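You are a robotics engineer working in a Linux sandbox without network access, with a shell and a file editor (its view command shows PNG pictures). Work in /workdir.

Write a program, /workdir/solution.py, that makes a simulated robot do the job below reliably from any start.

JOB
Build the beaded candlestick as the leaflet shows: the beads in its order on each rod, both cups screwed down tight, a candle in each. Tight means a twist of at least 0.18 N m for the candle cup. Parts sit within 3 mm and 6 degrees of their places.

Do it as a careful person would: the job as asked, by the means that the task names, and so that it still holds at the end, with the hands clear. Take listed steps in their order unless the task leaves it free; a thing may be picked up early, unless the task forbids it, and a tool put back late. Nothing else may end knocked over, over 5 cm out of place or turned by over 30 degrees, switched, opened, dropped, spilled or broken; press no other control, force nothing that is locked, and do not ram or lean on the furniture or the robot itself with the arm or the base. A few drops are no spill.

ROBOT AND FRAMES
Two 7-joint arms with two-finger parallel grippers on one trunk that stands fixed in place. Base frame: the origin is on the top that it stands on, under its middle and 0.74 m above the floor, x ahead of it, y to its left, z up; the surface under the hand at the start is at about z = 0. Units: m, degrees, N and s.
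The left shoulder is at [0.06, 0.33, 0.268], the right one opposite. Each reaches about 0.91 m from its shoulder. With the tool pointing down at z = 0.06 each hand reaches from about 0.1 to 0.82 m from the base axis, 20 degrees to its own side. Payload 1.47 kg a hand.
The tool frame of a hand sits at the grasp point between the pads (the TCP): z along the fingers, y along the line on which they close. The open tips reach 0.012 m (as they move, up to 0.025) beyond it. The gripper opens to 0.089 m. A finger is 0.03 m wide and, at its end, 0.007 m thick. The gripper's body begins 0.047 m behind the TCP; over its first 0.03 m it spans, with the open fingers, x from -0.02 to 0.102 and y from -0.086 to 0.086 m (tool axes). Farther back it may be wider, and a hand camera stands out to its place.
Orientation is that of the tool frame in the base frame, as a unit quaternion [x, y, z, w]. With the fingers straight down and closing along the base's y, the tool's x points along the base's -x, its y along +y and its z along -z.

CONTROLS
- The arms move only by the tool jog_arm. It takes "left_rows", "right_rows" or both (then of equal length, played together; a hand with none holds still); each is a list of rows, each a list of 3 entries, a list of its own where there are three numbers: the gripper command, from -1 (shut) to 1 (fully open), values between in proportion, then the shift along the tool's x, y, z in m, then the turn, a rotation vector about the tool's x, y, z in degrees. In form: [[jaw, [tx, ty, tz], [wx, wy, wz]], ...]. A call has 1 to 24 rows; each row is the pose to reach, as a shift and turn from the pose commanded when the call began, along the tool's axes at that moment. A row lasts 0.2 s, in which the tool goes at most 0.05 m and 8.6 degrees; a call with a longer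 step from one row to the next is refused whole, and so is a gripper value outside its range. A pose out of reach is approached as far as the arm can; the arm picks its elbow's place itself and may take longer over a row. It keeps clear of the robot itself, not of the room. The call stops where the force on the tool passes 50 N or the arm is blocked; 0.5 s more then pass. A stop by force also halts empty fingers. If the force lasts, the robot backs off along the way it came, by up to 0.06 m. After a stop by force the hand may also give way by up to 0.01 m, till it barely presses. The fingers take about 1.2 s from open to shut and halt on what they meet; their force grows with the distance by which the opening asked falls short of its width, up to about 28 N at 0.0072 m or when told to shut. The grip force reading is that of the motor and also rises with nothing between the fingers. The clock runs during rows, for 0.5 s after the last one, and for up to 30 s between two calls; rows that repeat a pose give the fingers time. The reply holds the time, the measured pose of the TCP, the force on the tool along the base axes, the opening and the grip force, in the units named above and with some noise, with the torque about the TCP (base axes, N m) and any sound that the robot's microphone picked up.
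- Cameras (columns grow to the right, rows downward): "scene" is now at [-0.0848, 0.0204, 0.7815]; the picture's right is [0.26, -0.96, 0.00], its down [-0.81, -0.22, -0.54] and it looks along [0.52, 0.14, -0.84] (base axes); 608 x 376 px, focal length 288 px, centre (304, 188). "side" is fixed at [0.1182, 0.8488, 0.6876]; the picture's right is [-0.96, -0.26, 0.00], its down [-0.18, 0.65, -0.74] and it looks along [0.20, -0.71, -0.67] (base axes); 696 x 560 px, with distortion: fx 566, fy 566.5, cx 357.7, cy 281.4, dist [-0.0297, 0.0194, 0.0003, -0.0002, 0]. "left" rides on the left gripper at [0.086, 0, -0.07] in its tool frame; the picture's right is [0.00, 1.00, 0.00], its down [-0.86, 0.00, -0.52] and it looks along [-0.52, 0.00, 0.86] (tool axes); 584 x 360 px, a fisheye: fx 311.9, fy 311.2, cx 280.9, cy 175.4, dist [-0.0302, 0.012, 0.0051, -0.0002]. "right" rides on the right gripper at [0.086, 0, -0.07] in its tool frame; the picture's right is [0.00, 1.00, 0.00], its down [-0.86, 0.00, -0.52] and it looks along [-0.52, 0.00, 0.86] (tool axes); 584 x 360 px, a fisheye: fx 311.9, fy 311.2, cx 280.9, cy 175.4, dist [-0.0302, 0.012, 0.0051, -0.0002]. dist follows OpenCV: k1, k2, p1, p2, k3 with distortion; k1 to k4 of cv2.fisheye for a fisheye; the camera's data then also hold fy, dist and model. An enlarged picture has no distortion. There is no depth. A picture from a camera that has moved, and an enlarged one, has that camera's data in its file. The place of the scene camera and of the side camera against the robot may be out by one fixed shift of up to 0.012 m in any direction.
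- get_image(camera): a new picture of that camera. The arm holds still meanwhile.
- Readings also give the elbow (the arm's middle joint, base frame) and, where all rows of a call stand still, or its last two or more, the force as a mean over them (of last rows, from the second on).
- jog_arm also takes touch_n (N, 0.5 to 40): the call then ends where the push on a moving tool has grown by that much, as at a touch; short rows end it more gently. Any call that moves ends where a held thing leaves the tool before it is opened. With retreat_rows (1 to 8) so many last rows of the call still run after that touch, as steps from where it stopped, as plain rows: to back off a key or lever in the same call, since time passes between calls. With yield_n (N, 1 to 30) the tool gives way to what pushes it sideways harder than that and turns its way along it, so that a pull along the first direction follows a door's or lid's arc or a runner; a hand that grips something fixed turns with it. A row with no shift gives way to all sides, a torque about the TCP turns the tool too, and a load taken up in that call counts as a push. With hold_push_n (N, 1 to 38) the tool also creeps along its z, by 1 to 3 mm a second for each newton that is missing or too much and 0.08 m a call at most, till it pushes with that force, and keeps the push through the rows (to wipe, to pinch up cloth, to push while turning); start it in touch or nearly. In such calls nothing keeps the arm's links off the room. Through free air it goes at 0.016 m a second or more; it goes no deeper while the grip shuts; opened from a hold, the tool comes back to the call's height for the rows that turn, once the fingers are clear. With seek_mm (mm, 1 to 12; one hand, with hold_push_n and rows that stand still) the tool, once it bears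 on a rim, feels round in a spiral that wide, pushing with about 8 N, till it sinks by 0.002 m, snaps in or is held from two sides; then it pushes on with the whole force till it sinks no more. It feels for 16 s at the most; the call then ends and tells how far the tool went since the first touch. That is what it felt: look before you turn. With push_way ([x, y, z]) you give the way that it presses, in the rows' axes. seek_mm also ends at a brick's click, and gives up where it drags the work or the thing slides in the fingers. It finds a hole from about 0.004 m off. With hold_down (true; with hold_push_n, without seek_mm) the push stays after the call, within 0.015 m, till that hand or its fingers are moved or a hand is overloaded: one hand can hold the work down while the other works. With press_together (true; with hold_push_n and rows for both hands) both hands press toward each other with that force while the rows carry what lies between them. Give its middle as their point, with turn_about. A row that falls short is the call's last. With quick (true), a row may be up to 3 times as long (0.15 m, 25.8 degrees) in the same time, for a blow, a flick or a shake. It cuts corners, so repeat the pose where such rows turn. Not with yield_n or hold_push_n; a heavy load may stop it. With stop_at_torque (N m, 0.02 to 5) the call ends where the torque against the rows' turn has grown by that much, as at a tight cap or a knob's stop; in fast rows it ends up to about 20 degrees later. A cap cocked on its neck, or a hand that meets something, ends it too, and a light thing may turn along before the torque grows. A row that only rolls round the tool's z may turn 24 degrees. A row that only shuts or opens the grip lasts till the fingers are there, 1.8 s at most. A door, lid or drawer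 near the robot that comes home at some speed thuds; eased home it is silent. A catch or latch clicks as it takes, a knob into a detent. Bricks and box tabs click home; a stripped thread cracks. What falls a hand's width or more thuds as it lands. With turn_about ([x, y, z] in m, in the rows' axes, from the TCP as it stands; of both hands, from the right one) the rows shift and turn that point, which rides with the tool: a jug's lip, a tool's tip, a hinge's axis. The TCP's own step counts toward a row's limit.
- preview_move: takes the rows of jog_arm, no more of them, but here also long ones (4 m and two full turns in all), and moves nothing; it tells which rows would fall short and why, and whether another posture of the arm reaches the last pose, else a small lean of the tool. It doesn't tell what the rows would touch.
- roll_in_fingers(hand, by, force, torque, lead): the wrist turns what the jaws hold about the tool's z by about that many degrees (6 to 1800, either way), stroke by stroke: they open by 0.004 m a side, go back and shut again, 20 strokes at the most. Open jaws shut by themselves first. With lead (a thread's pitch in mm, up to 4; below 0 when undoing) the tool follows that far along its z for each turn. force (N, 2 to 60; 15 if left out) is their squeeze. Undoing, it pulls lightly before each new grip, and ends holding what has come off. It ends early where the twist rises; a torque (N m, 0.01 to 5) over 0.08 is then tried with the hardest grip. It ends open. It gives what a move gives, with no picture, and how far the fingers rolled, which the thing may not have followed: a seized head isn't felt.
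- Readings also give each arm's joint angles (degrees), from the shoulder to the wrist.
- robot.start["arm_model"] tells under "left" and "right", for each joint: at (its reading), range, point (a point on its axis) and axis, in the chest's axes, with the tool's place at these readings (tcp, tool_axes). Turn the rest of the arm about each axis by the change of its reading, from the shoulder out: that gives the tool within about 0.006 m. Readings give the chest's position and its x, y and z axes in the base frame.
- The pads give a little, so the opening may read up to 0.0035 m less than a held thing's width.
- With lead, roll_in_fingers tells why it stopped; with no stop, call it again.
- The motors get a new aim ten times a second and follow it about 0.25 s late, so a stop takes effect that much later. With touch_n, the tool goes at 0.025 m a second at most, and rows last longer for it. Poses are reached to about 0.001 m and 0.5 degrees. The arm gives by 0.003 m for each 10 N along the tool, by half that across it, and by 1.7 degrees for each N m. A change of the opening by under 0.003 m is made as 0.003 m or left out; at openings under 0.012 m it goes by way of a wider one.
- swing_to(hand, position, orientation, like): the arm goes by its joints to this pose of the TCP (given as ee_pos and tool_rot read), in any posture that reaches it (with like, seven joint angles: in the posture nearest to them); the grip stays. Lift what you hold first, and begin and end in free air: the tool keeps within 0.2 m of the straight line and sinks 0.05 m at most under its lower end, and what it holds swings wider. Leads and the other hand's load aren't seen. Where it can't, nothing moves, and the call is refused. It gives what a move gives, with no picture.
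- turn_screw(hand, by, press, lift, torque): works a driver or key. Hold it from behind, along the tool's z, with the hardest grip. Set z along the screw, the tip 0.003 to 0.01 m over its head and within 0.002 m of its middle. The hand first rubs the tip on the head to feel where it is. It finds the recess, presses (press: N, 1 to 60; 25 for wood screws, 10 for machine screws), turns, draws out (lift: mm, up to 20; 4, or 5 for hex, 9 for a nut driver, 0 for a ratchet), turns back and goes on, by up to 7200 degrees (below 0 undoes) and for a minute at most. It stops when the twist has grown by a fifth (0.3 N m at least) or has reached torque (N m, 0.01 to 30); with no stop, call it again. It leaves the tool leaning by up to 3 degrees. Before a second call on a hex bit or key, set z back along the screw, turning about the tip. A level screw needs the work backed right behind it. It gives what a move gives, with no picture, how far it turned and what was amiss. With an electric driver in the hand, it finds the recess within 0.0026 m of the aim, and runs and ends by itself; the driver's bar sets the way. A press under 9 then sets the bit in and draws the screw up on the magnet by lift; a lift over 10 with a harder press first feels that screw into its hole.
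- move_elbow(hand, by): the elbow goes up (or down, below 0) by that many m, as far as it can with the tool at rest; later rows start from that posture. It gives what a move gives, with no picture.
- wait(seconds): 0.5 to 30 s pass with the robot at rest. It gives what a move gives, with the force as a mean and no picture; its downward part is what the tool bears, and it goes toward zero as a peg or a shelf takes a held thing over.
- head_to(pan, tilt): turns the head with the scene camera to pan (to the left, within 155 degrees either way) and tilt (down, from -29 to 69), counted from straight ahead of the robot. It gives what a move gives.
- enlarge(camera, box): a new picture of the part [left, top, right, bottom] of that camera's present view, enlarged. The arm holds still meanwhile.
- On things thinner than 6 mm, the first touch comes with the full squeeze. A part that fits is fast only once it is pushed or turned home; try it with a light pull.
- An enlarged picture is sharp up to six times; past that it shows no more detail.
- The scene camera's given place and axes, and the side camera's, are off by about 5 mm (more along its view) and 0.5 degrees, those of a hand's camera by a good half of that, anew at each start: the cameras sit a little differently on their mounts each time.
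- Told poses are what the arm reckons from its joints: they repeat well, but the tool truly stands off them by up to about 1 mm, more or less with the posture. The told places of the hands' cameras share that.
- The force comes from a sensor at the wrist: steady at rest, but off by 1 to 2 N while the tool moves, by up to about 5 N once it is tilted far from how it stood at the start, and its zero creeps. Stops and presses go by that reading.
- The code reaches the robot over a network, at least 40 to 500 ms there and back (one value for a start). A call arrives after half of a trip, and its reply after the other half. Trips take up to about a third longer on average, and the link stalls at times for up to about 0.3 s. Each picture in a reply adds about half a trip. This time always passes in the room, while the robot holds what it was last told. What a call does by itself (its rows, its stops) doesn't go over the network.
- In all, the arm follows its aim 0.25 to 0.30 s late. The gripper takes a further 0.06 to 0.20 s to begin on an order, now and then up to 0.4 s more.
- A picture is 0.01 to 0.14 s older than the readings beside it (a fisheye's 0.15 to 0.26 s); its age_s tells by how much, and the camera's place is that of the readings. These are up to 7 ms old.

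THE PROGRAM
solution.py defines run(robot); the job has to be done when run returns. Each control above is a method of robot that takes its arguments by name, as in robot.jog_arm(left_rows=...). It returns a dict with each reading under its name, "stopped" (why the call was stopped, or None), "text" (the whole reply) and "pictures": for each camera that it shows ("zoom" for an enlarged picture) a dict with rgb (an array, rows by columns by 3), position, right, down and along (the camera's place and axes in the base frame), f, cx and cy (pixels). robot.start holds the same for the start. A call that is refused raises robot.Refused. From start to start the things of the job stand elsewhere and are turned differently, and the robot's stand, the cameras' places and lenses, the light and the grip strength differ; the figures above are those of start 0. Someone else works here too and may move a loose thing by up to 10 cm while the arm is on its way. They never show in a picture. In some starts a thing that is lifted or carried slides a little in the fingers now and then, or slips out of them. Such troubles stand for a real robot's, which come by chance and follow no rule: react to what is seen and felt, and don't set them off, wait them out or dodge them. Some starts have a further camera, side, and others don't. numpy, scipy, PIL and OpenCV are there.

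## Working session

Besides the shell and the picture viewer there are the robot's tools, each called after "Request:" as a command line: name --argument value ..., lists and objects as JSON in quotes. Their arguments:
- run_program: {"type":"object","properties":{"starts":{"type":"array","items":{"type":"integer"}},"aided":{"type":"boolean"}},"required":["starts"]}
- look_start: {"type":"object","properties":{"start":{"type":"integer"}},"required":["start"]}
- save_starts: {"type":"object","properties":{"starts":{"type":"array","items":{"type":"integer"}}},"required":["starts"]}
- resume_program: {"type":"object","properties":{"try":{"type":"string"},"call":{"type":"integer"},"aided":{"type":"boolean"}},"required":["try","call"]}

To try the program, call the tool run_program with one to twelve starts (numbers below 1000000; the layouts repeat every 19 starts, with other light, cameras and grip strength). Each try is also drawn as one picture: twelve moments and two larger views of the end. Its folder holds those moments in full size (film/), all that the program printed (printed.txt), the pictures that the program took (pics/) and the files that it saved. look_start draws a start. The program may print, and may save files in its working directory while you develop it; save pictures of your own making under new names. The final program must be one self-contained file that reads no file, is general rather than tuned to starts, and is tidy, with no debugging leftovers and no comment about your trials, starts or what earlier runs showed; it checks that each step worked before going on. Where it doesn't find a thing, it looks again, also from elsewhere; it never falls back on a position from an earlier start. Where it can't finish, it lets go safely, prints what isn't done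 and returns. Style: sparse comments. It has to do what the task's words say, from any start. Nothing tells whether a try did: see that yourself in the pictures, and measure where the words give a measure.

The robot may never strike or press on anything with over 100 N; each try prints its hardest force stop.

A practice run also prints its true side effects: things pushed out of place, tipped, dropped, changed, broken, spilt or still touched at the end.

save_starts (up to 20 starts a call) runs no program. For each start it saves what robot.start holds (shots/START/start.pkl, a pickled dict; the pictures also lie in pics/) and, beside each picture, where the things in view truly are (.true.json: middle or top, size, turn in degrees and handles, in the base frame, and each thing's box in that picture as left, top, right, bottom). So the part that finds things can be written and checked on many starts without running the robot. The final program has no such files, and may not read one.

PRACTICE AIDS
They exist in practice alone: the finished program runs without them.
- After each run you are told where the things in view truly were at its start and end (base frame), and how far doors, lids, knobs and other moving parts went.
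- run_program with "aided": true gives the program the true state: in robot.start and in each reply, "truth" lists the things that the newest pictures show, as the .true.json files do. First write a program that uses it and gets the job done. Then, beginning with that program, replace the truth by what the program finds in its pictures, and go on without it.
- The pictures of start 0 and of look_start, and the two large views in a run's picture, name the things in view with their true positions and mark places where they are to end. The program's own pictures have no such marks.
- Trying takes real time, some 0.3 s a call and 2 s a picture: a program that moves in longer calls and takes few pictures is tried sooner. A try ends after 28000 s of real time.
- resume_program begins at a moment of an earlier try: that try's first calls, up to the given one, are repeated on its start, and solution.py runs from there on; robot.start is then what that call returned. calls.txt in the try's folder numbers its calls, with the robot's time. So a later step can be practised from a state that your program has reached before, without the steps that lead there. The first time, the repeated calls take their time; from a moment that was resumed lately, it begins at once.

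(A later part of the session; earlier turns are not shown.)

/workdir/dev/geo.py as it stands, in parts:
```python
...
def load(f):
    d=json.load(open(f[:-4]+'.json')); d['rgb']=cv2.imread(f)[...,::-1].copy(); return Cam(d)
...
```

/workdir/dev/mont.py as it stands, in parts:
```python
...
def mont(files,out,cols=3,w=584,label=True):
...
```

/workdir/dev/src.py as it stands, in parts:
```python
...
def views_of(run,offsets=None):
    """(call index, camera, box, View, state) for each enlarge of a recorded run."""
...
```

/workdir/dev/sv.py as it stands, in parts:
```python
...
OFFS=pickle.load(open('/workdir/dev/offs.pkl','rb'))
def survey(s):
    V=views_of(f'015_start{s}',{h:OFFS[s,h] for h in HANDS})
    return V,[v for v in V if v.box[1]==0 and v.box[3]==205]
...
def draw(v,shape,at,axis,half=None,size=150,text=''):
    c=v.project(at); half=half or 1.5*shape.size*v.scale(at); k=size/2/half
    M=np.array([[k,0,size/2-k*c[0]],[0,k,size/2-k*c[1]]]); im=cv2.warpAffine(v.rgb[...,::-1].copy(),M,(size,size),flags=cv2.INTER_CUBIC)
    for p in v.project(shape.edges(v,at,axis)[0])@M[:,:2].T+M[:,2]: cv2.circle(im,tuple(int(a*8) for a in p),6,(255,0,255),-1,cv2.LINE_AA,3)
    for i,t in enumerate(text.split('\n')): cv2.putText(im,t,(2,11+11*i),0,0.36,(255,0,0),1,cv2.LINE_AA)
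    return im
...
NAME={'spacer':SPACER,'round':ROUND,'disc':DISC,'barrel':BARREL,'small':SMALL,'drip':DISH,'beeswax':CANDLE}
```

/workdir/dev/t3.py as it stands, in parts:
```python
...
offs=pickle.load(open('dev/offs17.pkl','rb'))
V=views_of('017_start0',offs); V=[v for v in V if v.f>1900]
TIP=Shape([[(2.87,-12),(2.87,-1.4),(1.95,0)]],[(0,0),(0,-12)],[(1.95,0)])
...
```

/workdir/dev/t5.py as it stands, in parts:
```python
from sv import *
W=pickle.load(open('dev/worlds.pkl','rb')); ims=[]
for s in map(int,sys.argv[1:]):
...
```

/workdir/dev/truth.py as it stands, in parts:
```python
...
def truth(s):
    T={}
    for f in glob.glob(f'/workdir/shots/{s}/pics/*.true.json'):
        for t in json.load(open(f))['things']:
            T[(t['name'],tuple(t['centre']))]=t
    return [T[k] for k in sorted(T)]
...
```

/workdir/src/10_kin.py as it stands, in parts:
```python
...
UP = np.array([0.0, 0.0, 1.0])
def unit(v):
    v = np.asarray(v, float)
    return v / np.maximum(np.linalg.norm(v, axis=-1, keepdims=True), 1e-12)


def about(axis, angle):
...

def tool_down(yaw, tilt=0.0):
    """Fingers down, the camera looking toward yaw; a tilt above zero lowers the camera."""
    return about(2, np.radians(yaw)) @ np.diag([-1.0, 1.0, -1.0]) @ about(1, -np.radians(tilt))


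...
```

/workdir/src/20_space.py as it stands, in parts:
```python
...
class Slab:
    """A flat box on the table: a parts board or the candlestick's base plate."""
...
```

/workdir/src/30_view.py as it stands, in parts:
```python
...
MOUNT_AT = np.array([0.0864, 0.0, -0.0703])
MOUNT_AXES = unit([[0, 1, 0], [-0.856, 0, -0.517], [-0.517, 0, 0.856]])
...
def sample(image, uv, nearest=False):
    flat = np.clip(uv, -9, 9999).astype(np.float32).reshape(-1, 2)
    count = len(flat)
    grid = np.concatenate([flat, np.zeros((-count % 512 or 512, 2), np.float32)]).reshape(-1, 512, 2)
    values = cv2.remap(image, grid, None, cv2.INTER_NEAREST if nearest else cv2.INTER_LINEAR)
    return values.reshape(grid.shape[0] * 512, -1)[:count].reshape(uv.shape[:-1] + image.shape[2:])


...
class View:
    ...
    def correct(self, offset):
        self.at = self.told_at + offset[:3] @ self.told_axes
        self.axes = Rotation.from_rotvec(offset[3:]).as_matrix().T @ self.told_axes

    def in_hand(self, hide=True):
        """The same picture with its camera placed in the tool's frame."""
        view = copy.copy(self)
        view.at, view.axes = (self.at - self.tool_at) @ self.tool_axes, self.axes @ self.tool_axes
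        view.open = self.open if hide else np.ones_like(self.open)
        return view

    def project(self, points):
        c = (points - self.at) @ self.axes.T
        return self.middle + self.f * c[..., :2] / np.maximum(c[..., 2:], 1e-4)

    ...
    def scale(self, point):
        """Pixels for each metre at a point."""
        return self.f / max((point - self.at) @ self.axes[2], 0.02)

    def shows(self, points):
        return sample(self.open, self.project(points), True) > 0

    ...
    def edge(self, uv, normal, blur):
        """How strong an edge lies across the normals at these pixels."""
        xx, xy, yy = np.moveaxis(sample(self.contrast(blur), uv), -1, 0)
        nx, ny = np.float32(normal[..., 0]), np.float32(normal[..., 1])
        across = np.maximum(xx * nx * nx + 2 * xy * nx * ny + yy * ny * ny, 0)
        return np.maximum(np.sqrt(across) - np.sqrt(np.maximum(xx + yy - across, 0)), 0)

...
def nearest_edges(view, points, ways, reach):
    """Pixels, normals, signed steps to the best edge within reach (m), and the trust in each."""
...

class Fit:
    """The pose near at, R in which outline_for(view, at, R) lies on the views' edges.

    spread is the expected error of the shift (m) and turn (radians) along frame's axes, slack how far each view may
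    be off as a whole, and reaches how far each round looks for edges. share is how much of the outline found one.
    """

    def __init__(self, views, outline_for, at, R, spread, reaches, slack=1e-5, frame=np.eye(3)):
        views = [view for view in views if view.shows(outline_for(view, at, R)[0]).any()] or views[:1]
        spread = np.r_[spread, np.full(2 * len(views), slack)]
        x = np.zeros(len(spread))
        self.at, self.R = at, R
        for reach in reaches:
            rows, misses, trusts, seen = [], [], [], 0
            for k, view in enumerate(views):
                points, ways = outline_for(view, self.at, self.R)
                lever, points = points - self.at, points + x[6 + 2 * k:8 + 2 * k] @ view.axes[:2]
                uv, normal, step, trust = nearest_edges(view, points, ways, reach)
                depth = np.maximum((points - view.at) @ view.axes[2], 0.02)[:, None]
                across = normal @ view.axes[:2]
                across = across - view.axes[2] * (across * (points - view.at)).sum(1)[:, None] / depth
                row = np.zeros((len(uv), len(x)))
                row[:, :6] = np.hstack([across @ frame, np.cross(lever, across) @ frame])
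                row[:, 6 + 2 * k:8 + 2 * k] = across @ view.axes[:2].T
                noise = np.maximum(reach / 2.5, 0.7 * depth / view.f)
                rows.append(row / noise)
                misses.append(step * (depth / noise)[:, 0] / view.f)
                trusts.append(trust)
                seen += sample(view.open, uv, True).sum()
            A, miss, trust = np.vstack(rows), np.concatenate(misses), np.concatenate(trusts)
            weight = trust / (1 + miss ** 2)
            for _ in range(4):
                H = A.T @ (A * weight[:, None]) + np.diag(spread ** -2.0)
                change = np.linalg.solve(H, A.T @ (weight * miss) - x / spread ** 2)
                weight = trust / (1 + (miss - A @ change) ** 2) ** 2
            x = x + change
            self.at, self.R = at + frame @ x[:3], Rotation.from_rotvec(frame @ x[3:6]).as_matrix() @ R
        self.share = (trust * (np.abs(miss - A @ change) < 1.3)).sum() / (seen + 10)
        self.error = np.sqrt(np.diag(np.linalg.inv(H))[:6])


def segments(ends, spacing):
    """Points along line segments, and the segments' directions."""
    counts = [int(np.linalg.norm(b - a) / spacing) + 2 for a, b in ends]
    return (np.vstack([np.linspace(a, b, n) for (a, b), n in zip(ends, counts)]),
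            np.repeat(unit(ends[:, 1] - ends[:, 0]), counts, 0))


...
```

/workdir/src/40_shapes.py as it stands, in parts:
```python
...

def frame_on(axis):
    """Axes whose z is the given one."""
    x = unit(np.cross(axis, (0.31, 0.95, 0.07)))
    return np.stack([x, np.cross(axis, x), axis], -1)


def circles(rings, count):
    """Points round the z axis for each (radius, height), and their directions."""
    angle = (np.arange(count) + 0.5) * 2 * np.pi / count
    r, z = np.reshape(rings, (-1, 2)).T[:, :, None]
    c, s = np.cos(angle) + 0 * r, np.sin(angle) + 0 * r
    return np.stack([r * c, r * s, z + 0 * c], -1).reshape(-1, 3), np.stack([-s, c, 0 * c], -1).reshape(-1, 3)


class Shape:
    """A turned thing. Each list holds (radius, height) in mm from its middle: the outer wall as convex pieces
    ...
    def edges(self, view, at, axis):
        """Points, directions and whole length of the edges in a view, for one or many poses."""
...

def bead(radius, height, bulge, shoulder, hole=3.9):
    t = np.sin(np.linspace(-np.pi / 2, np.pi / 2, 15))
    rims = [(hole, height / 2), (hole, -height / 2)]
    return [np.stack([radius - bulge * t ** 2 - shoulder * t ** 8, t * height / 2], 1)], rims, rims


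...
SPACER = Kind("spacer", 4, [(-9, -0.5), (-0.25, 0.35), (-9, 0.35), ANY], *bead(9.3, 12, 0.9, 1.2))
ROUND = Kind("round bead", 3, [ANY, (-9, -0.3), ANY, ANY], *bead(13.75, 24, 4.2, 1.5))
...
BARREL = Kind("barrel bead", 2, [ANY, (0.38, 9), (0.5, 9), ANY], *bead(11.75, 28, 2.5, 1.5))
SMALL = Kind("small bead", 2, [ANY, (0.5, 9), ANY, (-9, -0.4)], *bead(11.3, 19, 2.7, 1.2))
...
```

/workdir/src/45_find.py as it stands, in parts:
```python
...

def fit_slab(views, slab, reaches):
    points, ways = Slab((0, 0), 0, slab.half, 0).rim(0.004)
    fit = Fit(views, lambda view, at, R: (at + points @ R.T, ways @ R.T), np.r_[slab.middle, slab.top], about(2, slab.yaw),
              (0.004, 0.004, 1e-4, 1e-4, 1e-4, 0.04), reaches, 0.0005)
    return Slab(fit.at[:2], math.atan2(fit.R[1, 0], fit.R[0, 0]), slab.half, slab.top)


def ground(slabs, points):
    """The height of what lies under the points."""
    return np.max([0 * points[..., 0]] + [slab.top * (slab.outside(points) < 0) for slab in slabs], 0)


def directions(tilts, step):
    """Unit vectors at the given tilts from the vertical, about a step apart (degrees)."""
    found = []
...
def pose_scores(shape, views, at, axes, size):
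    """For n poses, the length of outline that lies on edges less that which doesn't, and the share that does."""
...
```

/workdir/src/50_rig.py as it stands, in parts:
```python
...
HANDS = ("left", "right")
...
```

View /workdir/view/a.png

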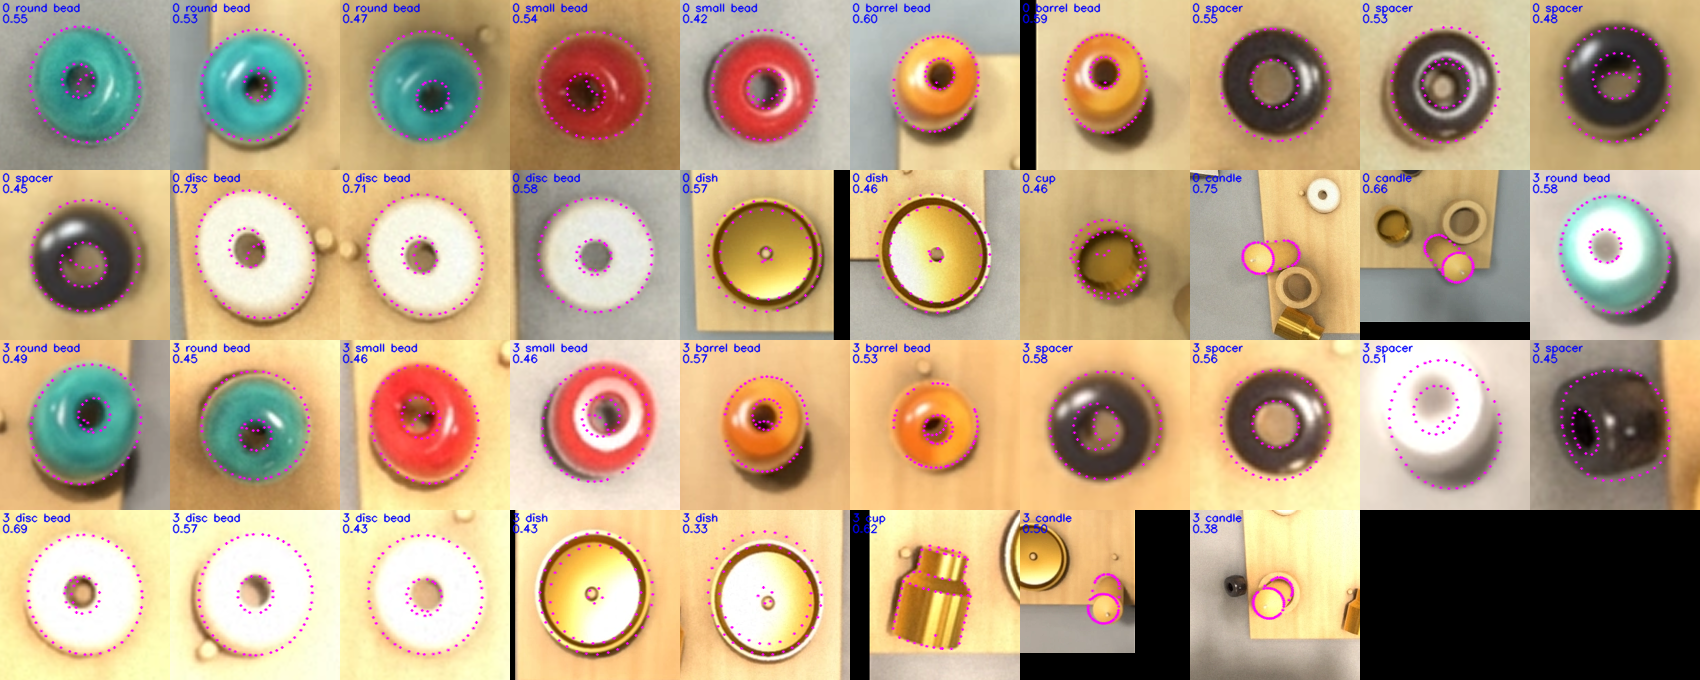

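```bash
cd /workdir; sed -i 's/shoulder, hole=3.9/shoulder, hole=3.55/' src/40_shapes.py; cat > dev/t6.py <<'E'
from sv import *
from scipy.optimize import least_squares
ALL={}
for s in range(10):
    V,T=survey(s); obs=[]
    for t in truth(s):
        k=NAME.get(t['name'].split()[0])
        if k is None or not k.is_bead or t['tilt'] not in(0,180): continue
        c=np.array(t['centre']); c[2]=t['foot_top_z'][0]+k.height/2
        for v in T:
            if v.shows(c+k.hull).all():
                g=c+np.mgrid[-0.005:0.0051:0.001,-0.005:0.0051:0.001,0:1].reshape(3,-1).T
                sc,_=pose_scores(k,[v],g,UP+0*g,0.0007)
                f=Fit([v],k.outline,g[sc.argmax()],np.eye(3),[0.002,0.002,1e-4]+[1e-4]*3,(0.001,0.0007,0.0005))
                if f.share>0.45: obs.append((v,c,v.project(f.at),k))
    for h in HANDS:
        O=[o for o in obs if o[0].camera==h]; o0=OFFS[s,h]
        def res(x,pri=True):
            o=o0.copy(); o[3:]+=x[:3]; P=MOUNT_AXES@(np.array([0,0,0.005])-MOUNT_AT); o[:3]+=-np.cross(x[:3],P)+x[3:6]
            r=[]
            for v,c,uv,k in O: v.correct(o); r.append((v.project(c+x[6:9])-uv)/v.scale(c)*1000)
            return np.r_[np.ravel(r),x[:3]/0.004*0.5,x[3:6]/0.0003*0.5,x[6:]/0.001*0.5]
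        r0=res(np.zeros(9))[:-9]; f=least_squares(res,np.zeros(9),x_scale=1e-3)
        r=f.fun[:-9].reshape(-1,2); key=[tuple(o[0].told_at.round(2)) for o in O]
        within=np.vstack([r[[k==q for k in key]]-r[[k==q for k in key]].mean(0) for q in set(key)])
        print(s,h[0],len(O),'rms %.2f -> %.2f (within %.2f)'%(np.sqrt((r0**2).mean()),r.std(),within.std()),'fingers rot',(o0[3:]*1000).round(1),'corr',(f.x*1000).round(1))
E
python3 dev/t6.py
```

```text
0 l 9 rms 2.03 -> 0.28 (within 0.21) fingers rot [-4.9  1.4 -2.8] corr [ 3.8 -3.6 -1.5 -0.1 -0.1 -0.  -0.8  0.8 -0.2]
0 r 6 rms 1.35 -> 0.42 (within 0.27) fingers rot [ 0.5 -3.7 -1.1] corr [-2.9 -0.7 -1.4  0.   0.1 -0.1 -0.1  0.8 -0.9]
1 l 9 rms 1.25 -> 0.25 (within 0.12) fingers rot [-0.7  4.2  3.3] corr [-2.6 -1.3  0.3 -0.   0.1 -0.1  0.2  0.7 -0.8]
1 r 7 rms 0.68 -> 0.15 (within 0.12) fingers rot [-5.5  5.   0.7] corr [-1.1  0.3  0.6 -0.   0.1 -0.1  0.3  0.3 -1.3]
2 l 12 rms 1.00 -> 0.29 (within 0.18) fingers rot [-5.  0. -1.] corr [ 2.7  2.2 -3.1  0.  -0.  -0.1  0.4  0.4 -1.3]
2 r 9 rms 0.49 -> 0.30 (within 0.16) fingers rot [ 2.6  5.2 -0.7] corr [ 1.1  0.4  0.6  0.  -0.  -0.   0.  -0.2 -0. ]
3 l 7 rms 0.85 -> 0.65 (within 0.17) fingers rot [ 0.2  2.1 -2.4] corr [-0.   0.1 -5.9  0.  -0.  -0.   0.5  0.2 -0.1]
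3 r 6 rms 1.64 -> 0.77 (within 0.57) fingers rot [-1.1  1.4 -4.2] corr [ 4.3 -0.6 -1.  -0.   0.  -0.1  0.3 -0.3 -1.5]
4 l 8 rms 0.52 -> 0.27 (within 0.26) fingers rot [ 0.1  1.3 -0.1] corr [ 0.4 -0.9  0.9 -0.   0.  -0.1 -0.2 -0.1 -1.1]
4 r 7 rms 0.61 -> 0.35 (within 0.26) fingers rot [-6.3 -1.4  2.5] corr [ 0.9 -0.9 -1.5  0.  -0.  -0.1 -0.3 -0.4 -0.8]
5 l 8 rms 0.74 -> 0.44 (within 0.24) fingers rot [-0.3  2.8  3.1] corr [ 0.  -0.  -0.7 -0.1  0.  -0.1 -0.6  0.4 -1.5]
5 r 6 rms 0.66 -> 0.45 (within 0.13) fingers rot [-1.7 -5.3  4.9] corr [ 0.3 -2.2  1.1  0.   0.  -0.1 -0.8  0.1 -1. ]
6 l 11 rms 1.30 -> 0.38 (within 0.24) fingers rot [-0.9 -1.6 -6.8] corr [ 3.4  2.  -0.1 -0.  -0.  -0.1 -0.3  0.7 -1. ]
6 r 6 rms 0.63 -> 0.31 (within 0.31) fingers rot [-3.   6.4  1.9] corr [-2.5  0.  -0.4  0.1  0.1  0.  -0.2 -0.   0.1]
7 l 13 rms 1.32 -> 0.46 (within 0.14) fingers rot [-4.8  7.6  2.5] corr [ 2.6  0.8  5.2  0.  -0.  -0.1 -0.5 -0.5 -1.4]
7 r 3 rms 1.84 -> 0.60 (within 0.08) fingers rot [2.5 4.9 1.4] corr [ 3.8 -0.5  2.4  0.1 -0.1 -0.1 -0.8 -0.9 -0.6]
8 l 8 rms 0.90 -> 0.30 (within 0.24) fingers rot [0.3 3.6 3.5] corr [-0.2 -1.8  2.6 -0.1  0.  -0.  -0.6 -0.2 -0.6]
8 r 6 rms 0.76 -> 0.46 (within 0.44) fingers rot [-7.  -1.9  4.3] corr [ 2.5 -0.1 -0.4  0.   0.  -0.1 -0.3  0.  -1.4]
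9 l 9 rms 1.08 -> 0.33 (within 0.28) fingers rot [-1.1  3.3 -1.3] corr [ 1.9 -2.2 -1.7 -0.   0.  -0.1 -0.5 -0.1 -1.5]
9 r 8 rms 0.45 -> 0.23 (within 0.18) fingers rot [-0.5  5.9  1.6] corr [-0.6  0.4  2.3  0.   0.  -0.  -0.1  0.1 -0.5]
```

```bash
cd /workdir; python3 - <<'E'
s=open('src/30_view.py').read()
a=s.index('class Fit:'); b=s.index('def segments(')
s=s[:a]+'''class Fit:
    """The pose near at, R in which outline_for(view, at, R) lies on the views' edges.

    spread is the expected error of the shift (m) and turn (radians) along frame's axes, slack how far each view may
    be off as a whole, twist how far all may be turned about their tool, and reaches how far each round looks for
    edges. share is how much of the outline found one.
    """

    def __init__(self, views, outline_for, at, R, spread, reaches, slack=1e-5, twist=1e-6, frame=np.eye(3)):
        views = [view for view in views if view.shows(outline_for(view, at, R)[0]).any()] or views[:1]
        spread = np.r_[spread, np.full(3, twist), np.full(2 * len(views), slack)]
        x = np.zeros(len(spread))
        self.at, self.R = at, R
        for reach in reaches:
            rows, misses, trusts, seen = [], [], [], 0
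            for k, view in enumerate(views):
                points, ways = outline_for(view, self.at, self.R)
                lever, arm, own = points - self.at, points - view.tool_at, slice(9 + 2 * k, 11 + 2 * k)
                points = points + x[own] @ view.axes[:2] + np.cross(x[6:9] @ view.axes, arm)
                uv, normal, step, trust = nearest_edges(view, points, ways, reach)
                depth = np.maximum((points - view.at) @ view.axes[2], 0.02)[:, None]
                across = normal @ view.axes[:2]
                across = across - view.axes[2] * (across * (points - view.at)).sum(1)[:, None] / depth
                row = np.zeros((len(uv), len(x)))
                row[:, :9] = np.hstack([across @ frame, np.cross(lever, across) @ frame, np.cross(arm, across) @ view.axes.T])
                row[:, own] = across @ view.axes[:2].T
                noise = np.maximum(reach / 2.5, 0.7 * depth / view.f)
                rows.append(row / noise)
                misses.append(step * (depth / noise)[:, 0] / view.f)
                trusts.append(trust)
                seen += sample(view.open, uv, True).sum()
            A, miss, trust = np.vstack(rows), np.concatenate(misses), np.concatenate(trusts)
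            weight = trust / (1 + miss ** 2)
            for _ in range(4):
                H = A.T @ (A * weight[:, None]) + np.diag(spread ** -2.0)
                change = np.linalg.solve(H, A.T @ (weight * miss) - x / spread ** 2)
                weight = trust / (1 + (miss - A @ change) ** 2) ** 2
            x = x + change
            self.at, self.R = at + frame @ x[:3], Rotation.from_rotvec(frame @ x[3:6]).as_matrix() @ R
        self.share = (trust * (np.abs(miss - A @ change) < 1.3)).sum() / (seen + 10)
        self.error, self.twist = np.sqrt(np.diag(np.linalg.inv(H))[:6]), x[6:9]


'''+s[b:]
open('src/30_view.py','w').write(s)
s=open('src/45_find.py').read()
a=s.index('def fit_slab('); b=s.index('def ground(')
s=s[:a]+'''def fit_slab(views, slab, reaches, slack=0.0005, twist=1e-6):
    points, ways = Slab((0, 0), 0, slab.half, slab.top).rim(0.004)

    def outline(view, at, R):
        rim = at + points @ R.T
        facing = (np.cross(ways, UP) @ R.T * (view.at - rim)).sum(1) > 0
        return rim - np.outer(facing, slab.top * UP), ways @ R.T

    fit = Fit(views, outline, np.r_[slab.middle, 0], about(2, slab.yaw), (0.004, 0.004, 1e-4, 1e-4, 1e-4, 0.04),
              reaches, slack, twist)
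    slab = Slab(fit.at[:2], math.atan2(fit.R[1, 0], fit.R[0, 0]), slab.half, slab.top)
    slab.fit = fit
    return slab


def trimmed_offset(views, offset, board):
    """A hand camera's offset, turned about the tool so that its views agree on a board."""
    twist = fit_slab(views, board, (0.003, 0.002, 0.0014, 0.001, 0.0008), 0.0002, 0.003).fit.twist
    return offset + np.r_[np.cross(twist, MOUNT_AXES @ -MOUNT_AT), -twist]


'''+s[b:]
open('src/45_find.py','w').write(s)
s=open('dev/t6.py').read()
s=s.replace("V,T=survey(s); obs=[]","""V,T=survey(s); obs=[]; B=sorted(W[s][1],key=lambda b:-b.middle[1])
    for h,b in zip(HANDS,B):
        own=[v for v in T if v.camera==h]; OFFS[s,h]=trimmed_offset(own,OFFS[s,h],b)
        for v in own: v.correct(OFFS[s,h])
        print('   yaws',[int(np.degrees(np.arctan2(*(-v.tool_axes[1::-1,0])))) for v in own[::2]])""").replace("ALL={}","W=pickle.load(open('dev/worlds.pkl','rb'))")
open('dev/t6.py','w').write(s)
E
python3 dev/t6.py | paste - - - - | sed 's/fingers rot//g' | tr '\t' '\n' | awk '/yaws/{y[n++%2]=$0;next}{print $0, y[m++%2]}'
```

```text
0 l 9 rms 1.34 -> 0.28 (within 0.24)  [ -0.3 -11.4  -4.7] corr [ 1.5  4.2 -0.1  0.  -0.   0.   0.5  0.2  0.1]    yaws [89, 89, 89, 89, 90, 90]
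0 r 4 rms 1.11 -> 0.46 (within 0.13)  [-1.4 -4.3 -4.2] corr [-2.1 -0.1  1.9  0.   0.1 -0.1 -0.1  0.6 -1. ]    yaws [-90, -89, -89, -89, 90]
1 l 9 rms 2.68 -> 0.26 (within 0.12)  [ 6.  -0.6  2.3] corr [-6.4  1.8  1.1  0.   0.2 -0.  -0.3  1.5 -0.9]    yaws [-90, -90, -90, -90, -89, -89]
1 r 6 rms 0.92 -> 0.19 (within 0.16)  [-4.3  4.5  0.3] corr [-1.9  0.7  0.9 -0.   0.1 -0.1  0.3  0.4 -1.3]    yaws [-89, -89, -89, 90, 90]
2 l 13 rms 1.33 -> 0.39 (within 0.25)  [ 3.5  6.9 -1.4] corr [-2.1 -2.  -1.6 -0.   0.1 -0.1 -0.3 -0.6 -1.4]    yaws [89, 90, 89, 89, 90, 90]
2 r 9 rms 0.74 -> 0.28 (within 0.09)  [ 2.   4.9 -4.2] corr [ 1.6  0.8  3.3  0.1 -0.  -0.   0.  -0.2 -0.4]    yaws [-90, -90, -89, 89, 89]
3 l 8 rms 2.36 -> 0.55 (within 0.22)  [ 6.3 -6.4 -5.9] corr [-3.4  5.  -2.3  0.1  0.   0.   1.4 -0.5 -0.1]    yaws [89, 90, 89, 90, 90, 90]
3 r 6 rms 1.58 -> 0.78 (within 0.54)  [ 0.5 -1.3  1.9] corr [ 3.3  1.5 -6.2 -0.   0.  -0.1  0.3 -0.1 -1.5]    yaws [-89, -89, -89, -89, 90]
4 l 10 rms 1.96 -> 0.29 (within 0.24)  [7.9 5.1 0.8] corr [-4.1 -3.3  0.4 -0.1  0.1 -0.1 -0.7 -0.9 -1. ]    yaws [90, 90, 90, 90, 90, 90]
4 r 7 rms 0.83 -> 0.37 (within 0.32)  [-7.3 -1.8  1.8] corr [ 1.6 -0.6 -1.   0.  -0.  -0.1 -0.4 -0.6 -0.8]    yaws [-89, -89, -89, -89, 90]
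5 l 8 rms 2.26 -> 0.43 (within 0.23)  [ 3.7 11.7  3.4] corr [-2.3 -5.1 -0.6 -0.1  0.  -0.1 -1.5 -0.1 -1.3]    yaws [90, 90, 89, 89, 89, 89]
5 r 6 rms 0.68 -> 0.46 (within 0.13)  [-1.5 -5.   4.6] corr [ 0.1 -2.3  1.1  0.   0.  -0.1 -0.8  0.1 -1.1]    yaws [-89, -89, -90, -90, 89]
6 l 11 rms 0.75 -> 0.37 (within 0.23)  [ 6.5  2.5 -8.1] corr [-0.3 -0.5  0.5 -0.1  0.  -0.1 -0.7 -0.2 -1.1]    yaws [89, 90, 89, 89, 89, 89]
6 r 6 rms 0.76 -> 0.32 (within 0.31)  [-2.1  7.2  1.1] corr [-3.1 -0.5 -0.4  0.   0.1  0.  -0.2  0.  -0. ]    yaws [-90, -90, -89, 89, 90]
7 l 13 rms 3.05 -> 0.48 (within 0.15)  [-0.2 -3.7  0.5] corr [ 0.1  6.9  6.4  0.2  0.  -0.1 -1.8 -0.  -1.3]    yaws [-89, -90, -89, -89, -89, -89]
7 r 3 rms 1.47 -> 0.59 (within 0.06)  [5.  5.8 1.1] corr [ 2.9 -0.7  2.3  0.1 -0.  -0.1 -0.7 -0.6 -0.6]    yaws [-89, -89, -89, 90, 89]
8 l 10 rms 2.47 -> 0.37 (within 0.27)  [  3.4 -10.8  -1.1] corr [-1.2  7.5  4.6  0.1  0.1  0.   0.7 -0.6 -0.2]    yaws [90, 89, 89, 90, 89, 89]
8 r 5 rms 0.71 -> 0.47 (within 0.41)  [-5.5  0.7  1. ] corr [ 2.  -1.9  3.   0.   0.  -0.1 -0.1  0.1 -1.4]    yaws [-90, -90, -90, 90, 90]
9 l 9 rms 2.63 -> 0.21 (within 0.14)  [ 6.9  9.7 -2.2] corr [-3.  -5.9 -0.5 -0.1  0.1 -0.1 -1.3 -0.9 -1.4]    yaws [90, 90, 90, 90, 90, 90]
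9 r 7 rms 0.44 -> 0.19 (within 0.15)  [0.2 5.7 2.6] corr [-0.9  0.2  1.5  0.   0.  -0.  -0.1  0.2 -0.4]    yaws [-89, -90, -89, -89, 90]
```

```bash
cd /workdir; python3 - <<'E'
s=open('src/30_view.py').read()
a=s.index('class Fit:'); b=s.index('def segments(')
s=s[:a]+'''class Fit:
    """The pose near at, R in which outline_for(view, at, R) lies on the views' edges.

    spread is the expected error of the shift (m) and turn (radians) along frame's axes, slack how far each view may
    be off across and along its sight, and reaches how far each round looks for edges. The search begins at start.
    share is how much of the outline found an edge.
    """

    def __init__(self, views, outline_for, at, R, spread, reaches, slack=(1e-5, 1e-5), frame=np.eye(3), start=None):
        self.at, self.R = at if start is None else start, R
        views = [view for view in views if view.shows(outline_for(view, self.at, R)[0]).any()] or views[:1]
        spread = np.r_[spread, np.tile((slack[0], slack[0], slack[1]), len(views))]
        sights = [frame_on(unit(at - view.at)) for view in views]
        x = np.r_[(self.at - at) @ frame, np.zeros(len(spread) - 3)]
        for reach in reaches:
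            rows, misses, trusts, seen = [], [], [], 0
            for k, view in enumerate(views):
                points, ways = outline_for(view, self.at, self.R)
                lever, own = points - self.at, slice(6 + 3 * k, 9 + 3 * k)
                points = points + sights[k] @ x[own]
                uv, normal, step, trust = nearest_edges(view, points, ways, reach)
                depth = np.maximum((points - view.at) @ view.axes[2], 0.02)[:, None]
                across = normal @ view.axes[:2]
                across = across - view.axes[2] * (across * (points - view.at)).sum(1)[:, None] / depth
                row = np.zeros((len(uv), len(x)))
                row[:, :6], row[:, own] = np.hstack([across @ frame, np.cross(lever, across) @ frame]), across @ sights[k]
                noise = np.maximum(reach / 2.5, 0.7 * depth / view.f)
                rows.append(row / noise)
                misses.append(step * (depth / noise)[:, 0] / view.f)
                trusts.append(trust)
                seen += sample(view.open, uv, True).sum()
            A, miss, trust = np.vstack(rows), np.concatenate(misses), np.concatenate(trusts)
            weight = trust / (1 + miss ** 2)
            for _ in range(4):
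                H = A.T @ (A * weight[:, None]) + np.diag(spread ** -2.0)
                change = np.linalg.solve(H, A.T @ (weight * miss) - x / spread ** 2)
                weight = trust / (1 + (miss - A @ change) ** 2) ** 2
            x = x + change
            self.at, self.R = at + frame @ x[:3], Rotation.from_rotvec(frame @ x[3:6]).as_matrix() @ R
        self.share = (trust * (np.abs(miss - A @ change) < 1.3)).sum() / (seen + 10)
        self.error = np.sqrt(np.diag(np.linalg.inv(H))[:6])
        self.shifts = [(view, sight @ x[6 + 3 * k:9 + 3 * k]) for k, (view, sight) in enumerate(zip(views, sights))]


'''+s[b:]
open('src/30_view.py','w').write(s)
s=open('src/45_find.py').read()
a=s.index('def fit_slab('); b=s.index('def ground(')
s=s[:a]+'''def fit_slab(views, slab, reaches):
    points, ways = Slab((0, 0), 0, slab.half, slab.top).rim(0.004)

    def outline(view, at, R):
        rim = at + points @ R.T
        facing = (np.cross(ways, UP) @ R.T * (view.at - rim)).sum(1) > 0
        return rim - np.outer(facing, slab.top * UP), ways @ R.T

    fit = Fit(views, outline, np.r_[slab.middle, 0], about(2, slab.yaw), (0.004, 0.004, 1e-4, 1e-4, 1e-4, 0.04),
              reaches, (0.0005, 0.001))
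    return Slab(fit.at[:2], math.atan2(fit.R[1, 0], fit.R[0, 0]), slab.half, slab.top)


'''+s[b:]
open('src/45_find.py','w').write(s)
s=open('src/40_shapes.py').read()
a=s.index('def frame_on('); b=s.index('def circles(')
fo=s[a:b]; s=s[:a]+s[b:]; open('src/40_shapes.py','w').write(s)
s=open('src/10_kin.py').read(); s=s.replace('def tool_down(',fo+'def tool_down('); open('src/10_kin.py','w').write(s)
E
cat > dev/t7.py <<'E'
# profile fit from close-ups
from sv import *
from scipy.optimize import least_squares
o17=pickle.load(open('dev/offs17.pkl','rb'))
I={}
for run in('009','010','017'):
    for v in views_of(run+'_start0',o17): I[run,v.index]=v
S=np.array([0.3965,0.0715,0]); Y=np.array([0,0,-1.])
def hand(key,k):
    v=I[key].in_hand(); return (v,np.array([0,0,0.0235-k.height/2]),Y)
data={'spacer':[(I['017',55],S+[0,0,0.106],UP),(I['009',20],np.array([0.335,0.394,0.015]),UP)]+[hand(('009',i),SPACER) for i in(27,30)]+[hand(('010',i),SPACER) for i in(10,92)],
 'round':[(I['017',i],S+[0,0,0.088],UP) for i in(55,57)]+[hand(('010',75),ROUND),(I['017',40],np.array([0.438,-0.062,0.021]),UP),(I['017',93],np.array([0.438,-0.062,0.021]),UP),(I['009',46],np.array([0.438,-0.062,0.021]),UP)][:3],
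 'small':[(I['017',i],S+[0,0,0.0665],UP) for i in(57,59)]+[hand(('010',59),SMALL),(I['009',15],np.array([0.352,0.218,0.0095]),UP)],
 'barrel':[(I['017',59],S+[0,0,0.043],UP),hand(('010',27),BARREL),(I['009',5],np.array([0.308,-0.03,0.023]),UP)],
 'disc':[(I['017',61],np.array([0.437,0.396,0.015]),UP),(I['017',12],np.array([0.437,0.396,0.015]),UP),(I['017',12],np.array([0.47,0.341,0.015]),UP)]}
P0={'spacer':(9.3,12,0.9,1.2),'round':(13.75,24,4.2,1.5),'small':(11.3,19,2.7,1.2),'barrel':(11.75,28,2.5,1.5),'disc':(12.8,12,2.0,1.5)}
ims=[]
for n,D in data.items():
    k=NAME[n]
    for v,at,ax in D:
        g=at+np.mgrid[-0.006:0.0061:0.0007,-0.006:0.0061:0.0007].reshape(2,-1).T@v.axes[:2]
        sc,_=pose_scores(k,[v],g,ax+0*g,0.0005)
        f=Fit([v],k.outline,at,frame_on(ax),[0.002]*3+[0.02]*3,(0.001,0.0007,0.0005,0.0003),start=g[sc.argmax()])
        ims.append(draw(v,k,f.at,f.R[:,2],size=350,half=1.15*k.size*v.scale(at),text='%s %.2f %s'%(n,f.share,((f.at-at)*1000).round(1))))
mont(ims,'view/a.png',5,350)
E
python3 dev/t7.py
```

```text
(no output)
```

View /workdir/view/a.png

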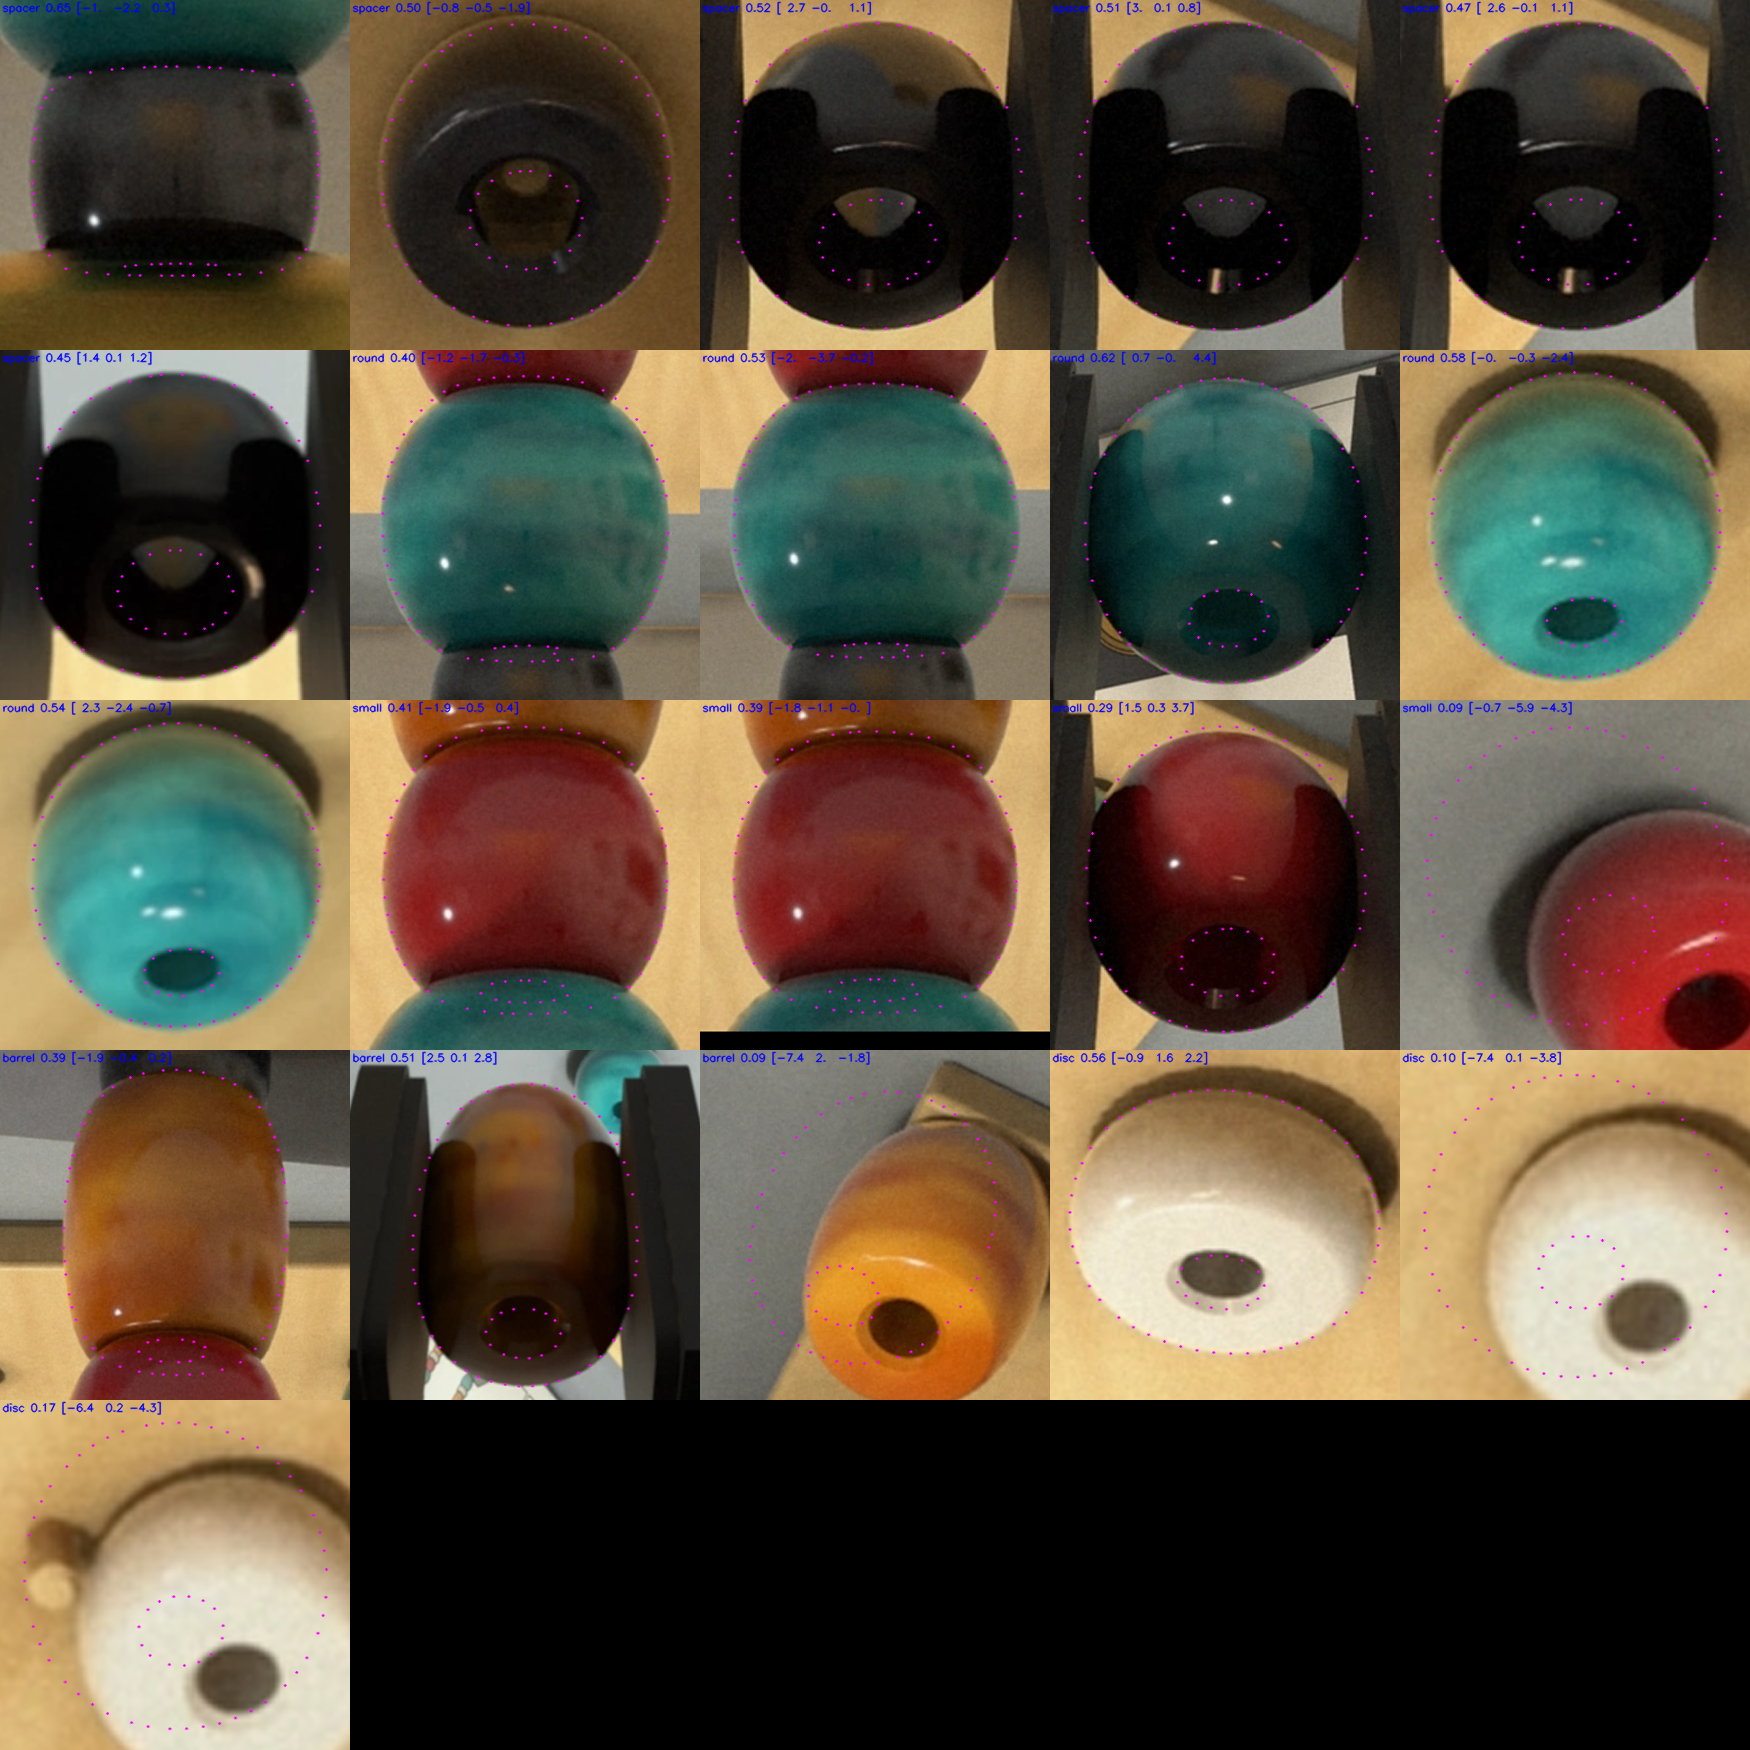

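```bash
cd /workdir; cat > dev/t8.py <<'E'
from sv import *
from scipy.optimize import least_squares
o17=pickle.load(open('dev/offs17.pkl','rb'))
I={v.index:v for v in views_of('017_start0',o17)}
for v in I.values(): v.open[:]=1
S=np.array([0.3955,0.0715,0])
data={'spacer':[(55,0.106),(59,0.023)],'round':[(55,0.088),(57,0.088)],'small':[(57,0.0665),(59,0.0665)],'barrel':[(59,0.043),(57,0.043)]}
P0={'spacer':(9.4,12,0.9,1.2),'round':(13.75,24,4.2,1.5),'small':(11.4,19,2.7,1.2),'barrel':(11.95,28,2.5,1.5),'disc':(12.8,12,2.0,1.5)}
ims=[]
def sil(v,prof,at):
    cloud=at+circles(0.001*prof,180)[0]; uv=v.project(cloud); h=cv2.convexHull(np.float32(uv)); return h
for n in P0:
    D=[(I[i],S+[0,0,z]) for i,z in data[n]] if n in data else [(I[61],np.array([0.4365,0.397,0.016])),(I[12],np.array([0.437,0.396,0.015])),(I[12],np.array([0.47,0.341,0.015]))]
    R,H,a,b=P0[n]; k=Shape(*bead(R,H,a,b)); E=[]
    for v,at in D:
        g=at+np.mgrid[-0.004:0.0041:0.0005,-0.004:0.0041:0.0005].reshape(2,-1).T@frame_on(unit(v.at-at)).T[:2]
        at=g[pose_scores(k,[v],g,UP+0*g,0.0005)[0].argmax()]
        at=Fit([v],k.outline,at,np.eye(3),[0.001,0.001,1e-5]+[1e-4]*3,(0.0008,0.0005),frame=frame_on(unit(v.at-at))).at
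        loop=sil(v,np.array(bead(R,H,a,b)[0][0]),at)[:,0]; loop=loop[::max(1,len(loop)//150)].astype(float); nrm=unit(np.roll(loop,-1,0)-np.roll(loop,1,0))[:,::-1]*(1,-1)
        px=v.scale(at)/1000; st=np.linspace(-0.8,0.8,33)*px; e=v.edge(loop[:,None]+st[:,None]*nrm[:,None],nrm[:,None],1.0)
        good=e.max(1)>0.08
        if n in data:
            side=np.abs(nrm[:,0])>0.55; good&=side
        E.append((v,at,(loop+st[e.argmax(1)][:,None]*nrm)[good],px))
    def res(x):
        prof=np.array(bead(x[0],H,x[1],x[2])[0][0]); r=[]
        for j,(v,at,pts,px) in enumerate(E):
            h=sil(v,prof,at+0.001*x[3+2*j:5+2*j]@v.axes[:2]); r+=[cv2.pointPolygonTest(h,(float(p[0]),float(p[1])),True)/px for p in pts]
        return np.array(r)
    f=least_squares(res,np.r_[R,a,b,np.full(2*len(E),0.1)],loss='cauchy',f_scale=0.08,diff_step=2e-2,x_scale=0.1)
    print(n,f.x[:3].round(2),'end',(f.x[0]-f.x[1]-f.x[2]).round(2),'mad %.3f'%np.median(np.abs(f.fun)),len(f.fun))
E
python3 dev/t8.py
```

```text
spacer [9.15 0.79 0.95] end 7.41 mad 0.276 118
round [13.57  4.48  1.89] end 7.2 mad 0.084 107
small [11.29  3.36  0.62] end 7.31 mad 0.037 131
barrel [11.88  2.48  0.44] end 8.96 mad 0.064 102
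disc [12.89  2.19  0.59] end 10.12 mad 0.057 294
```

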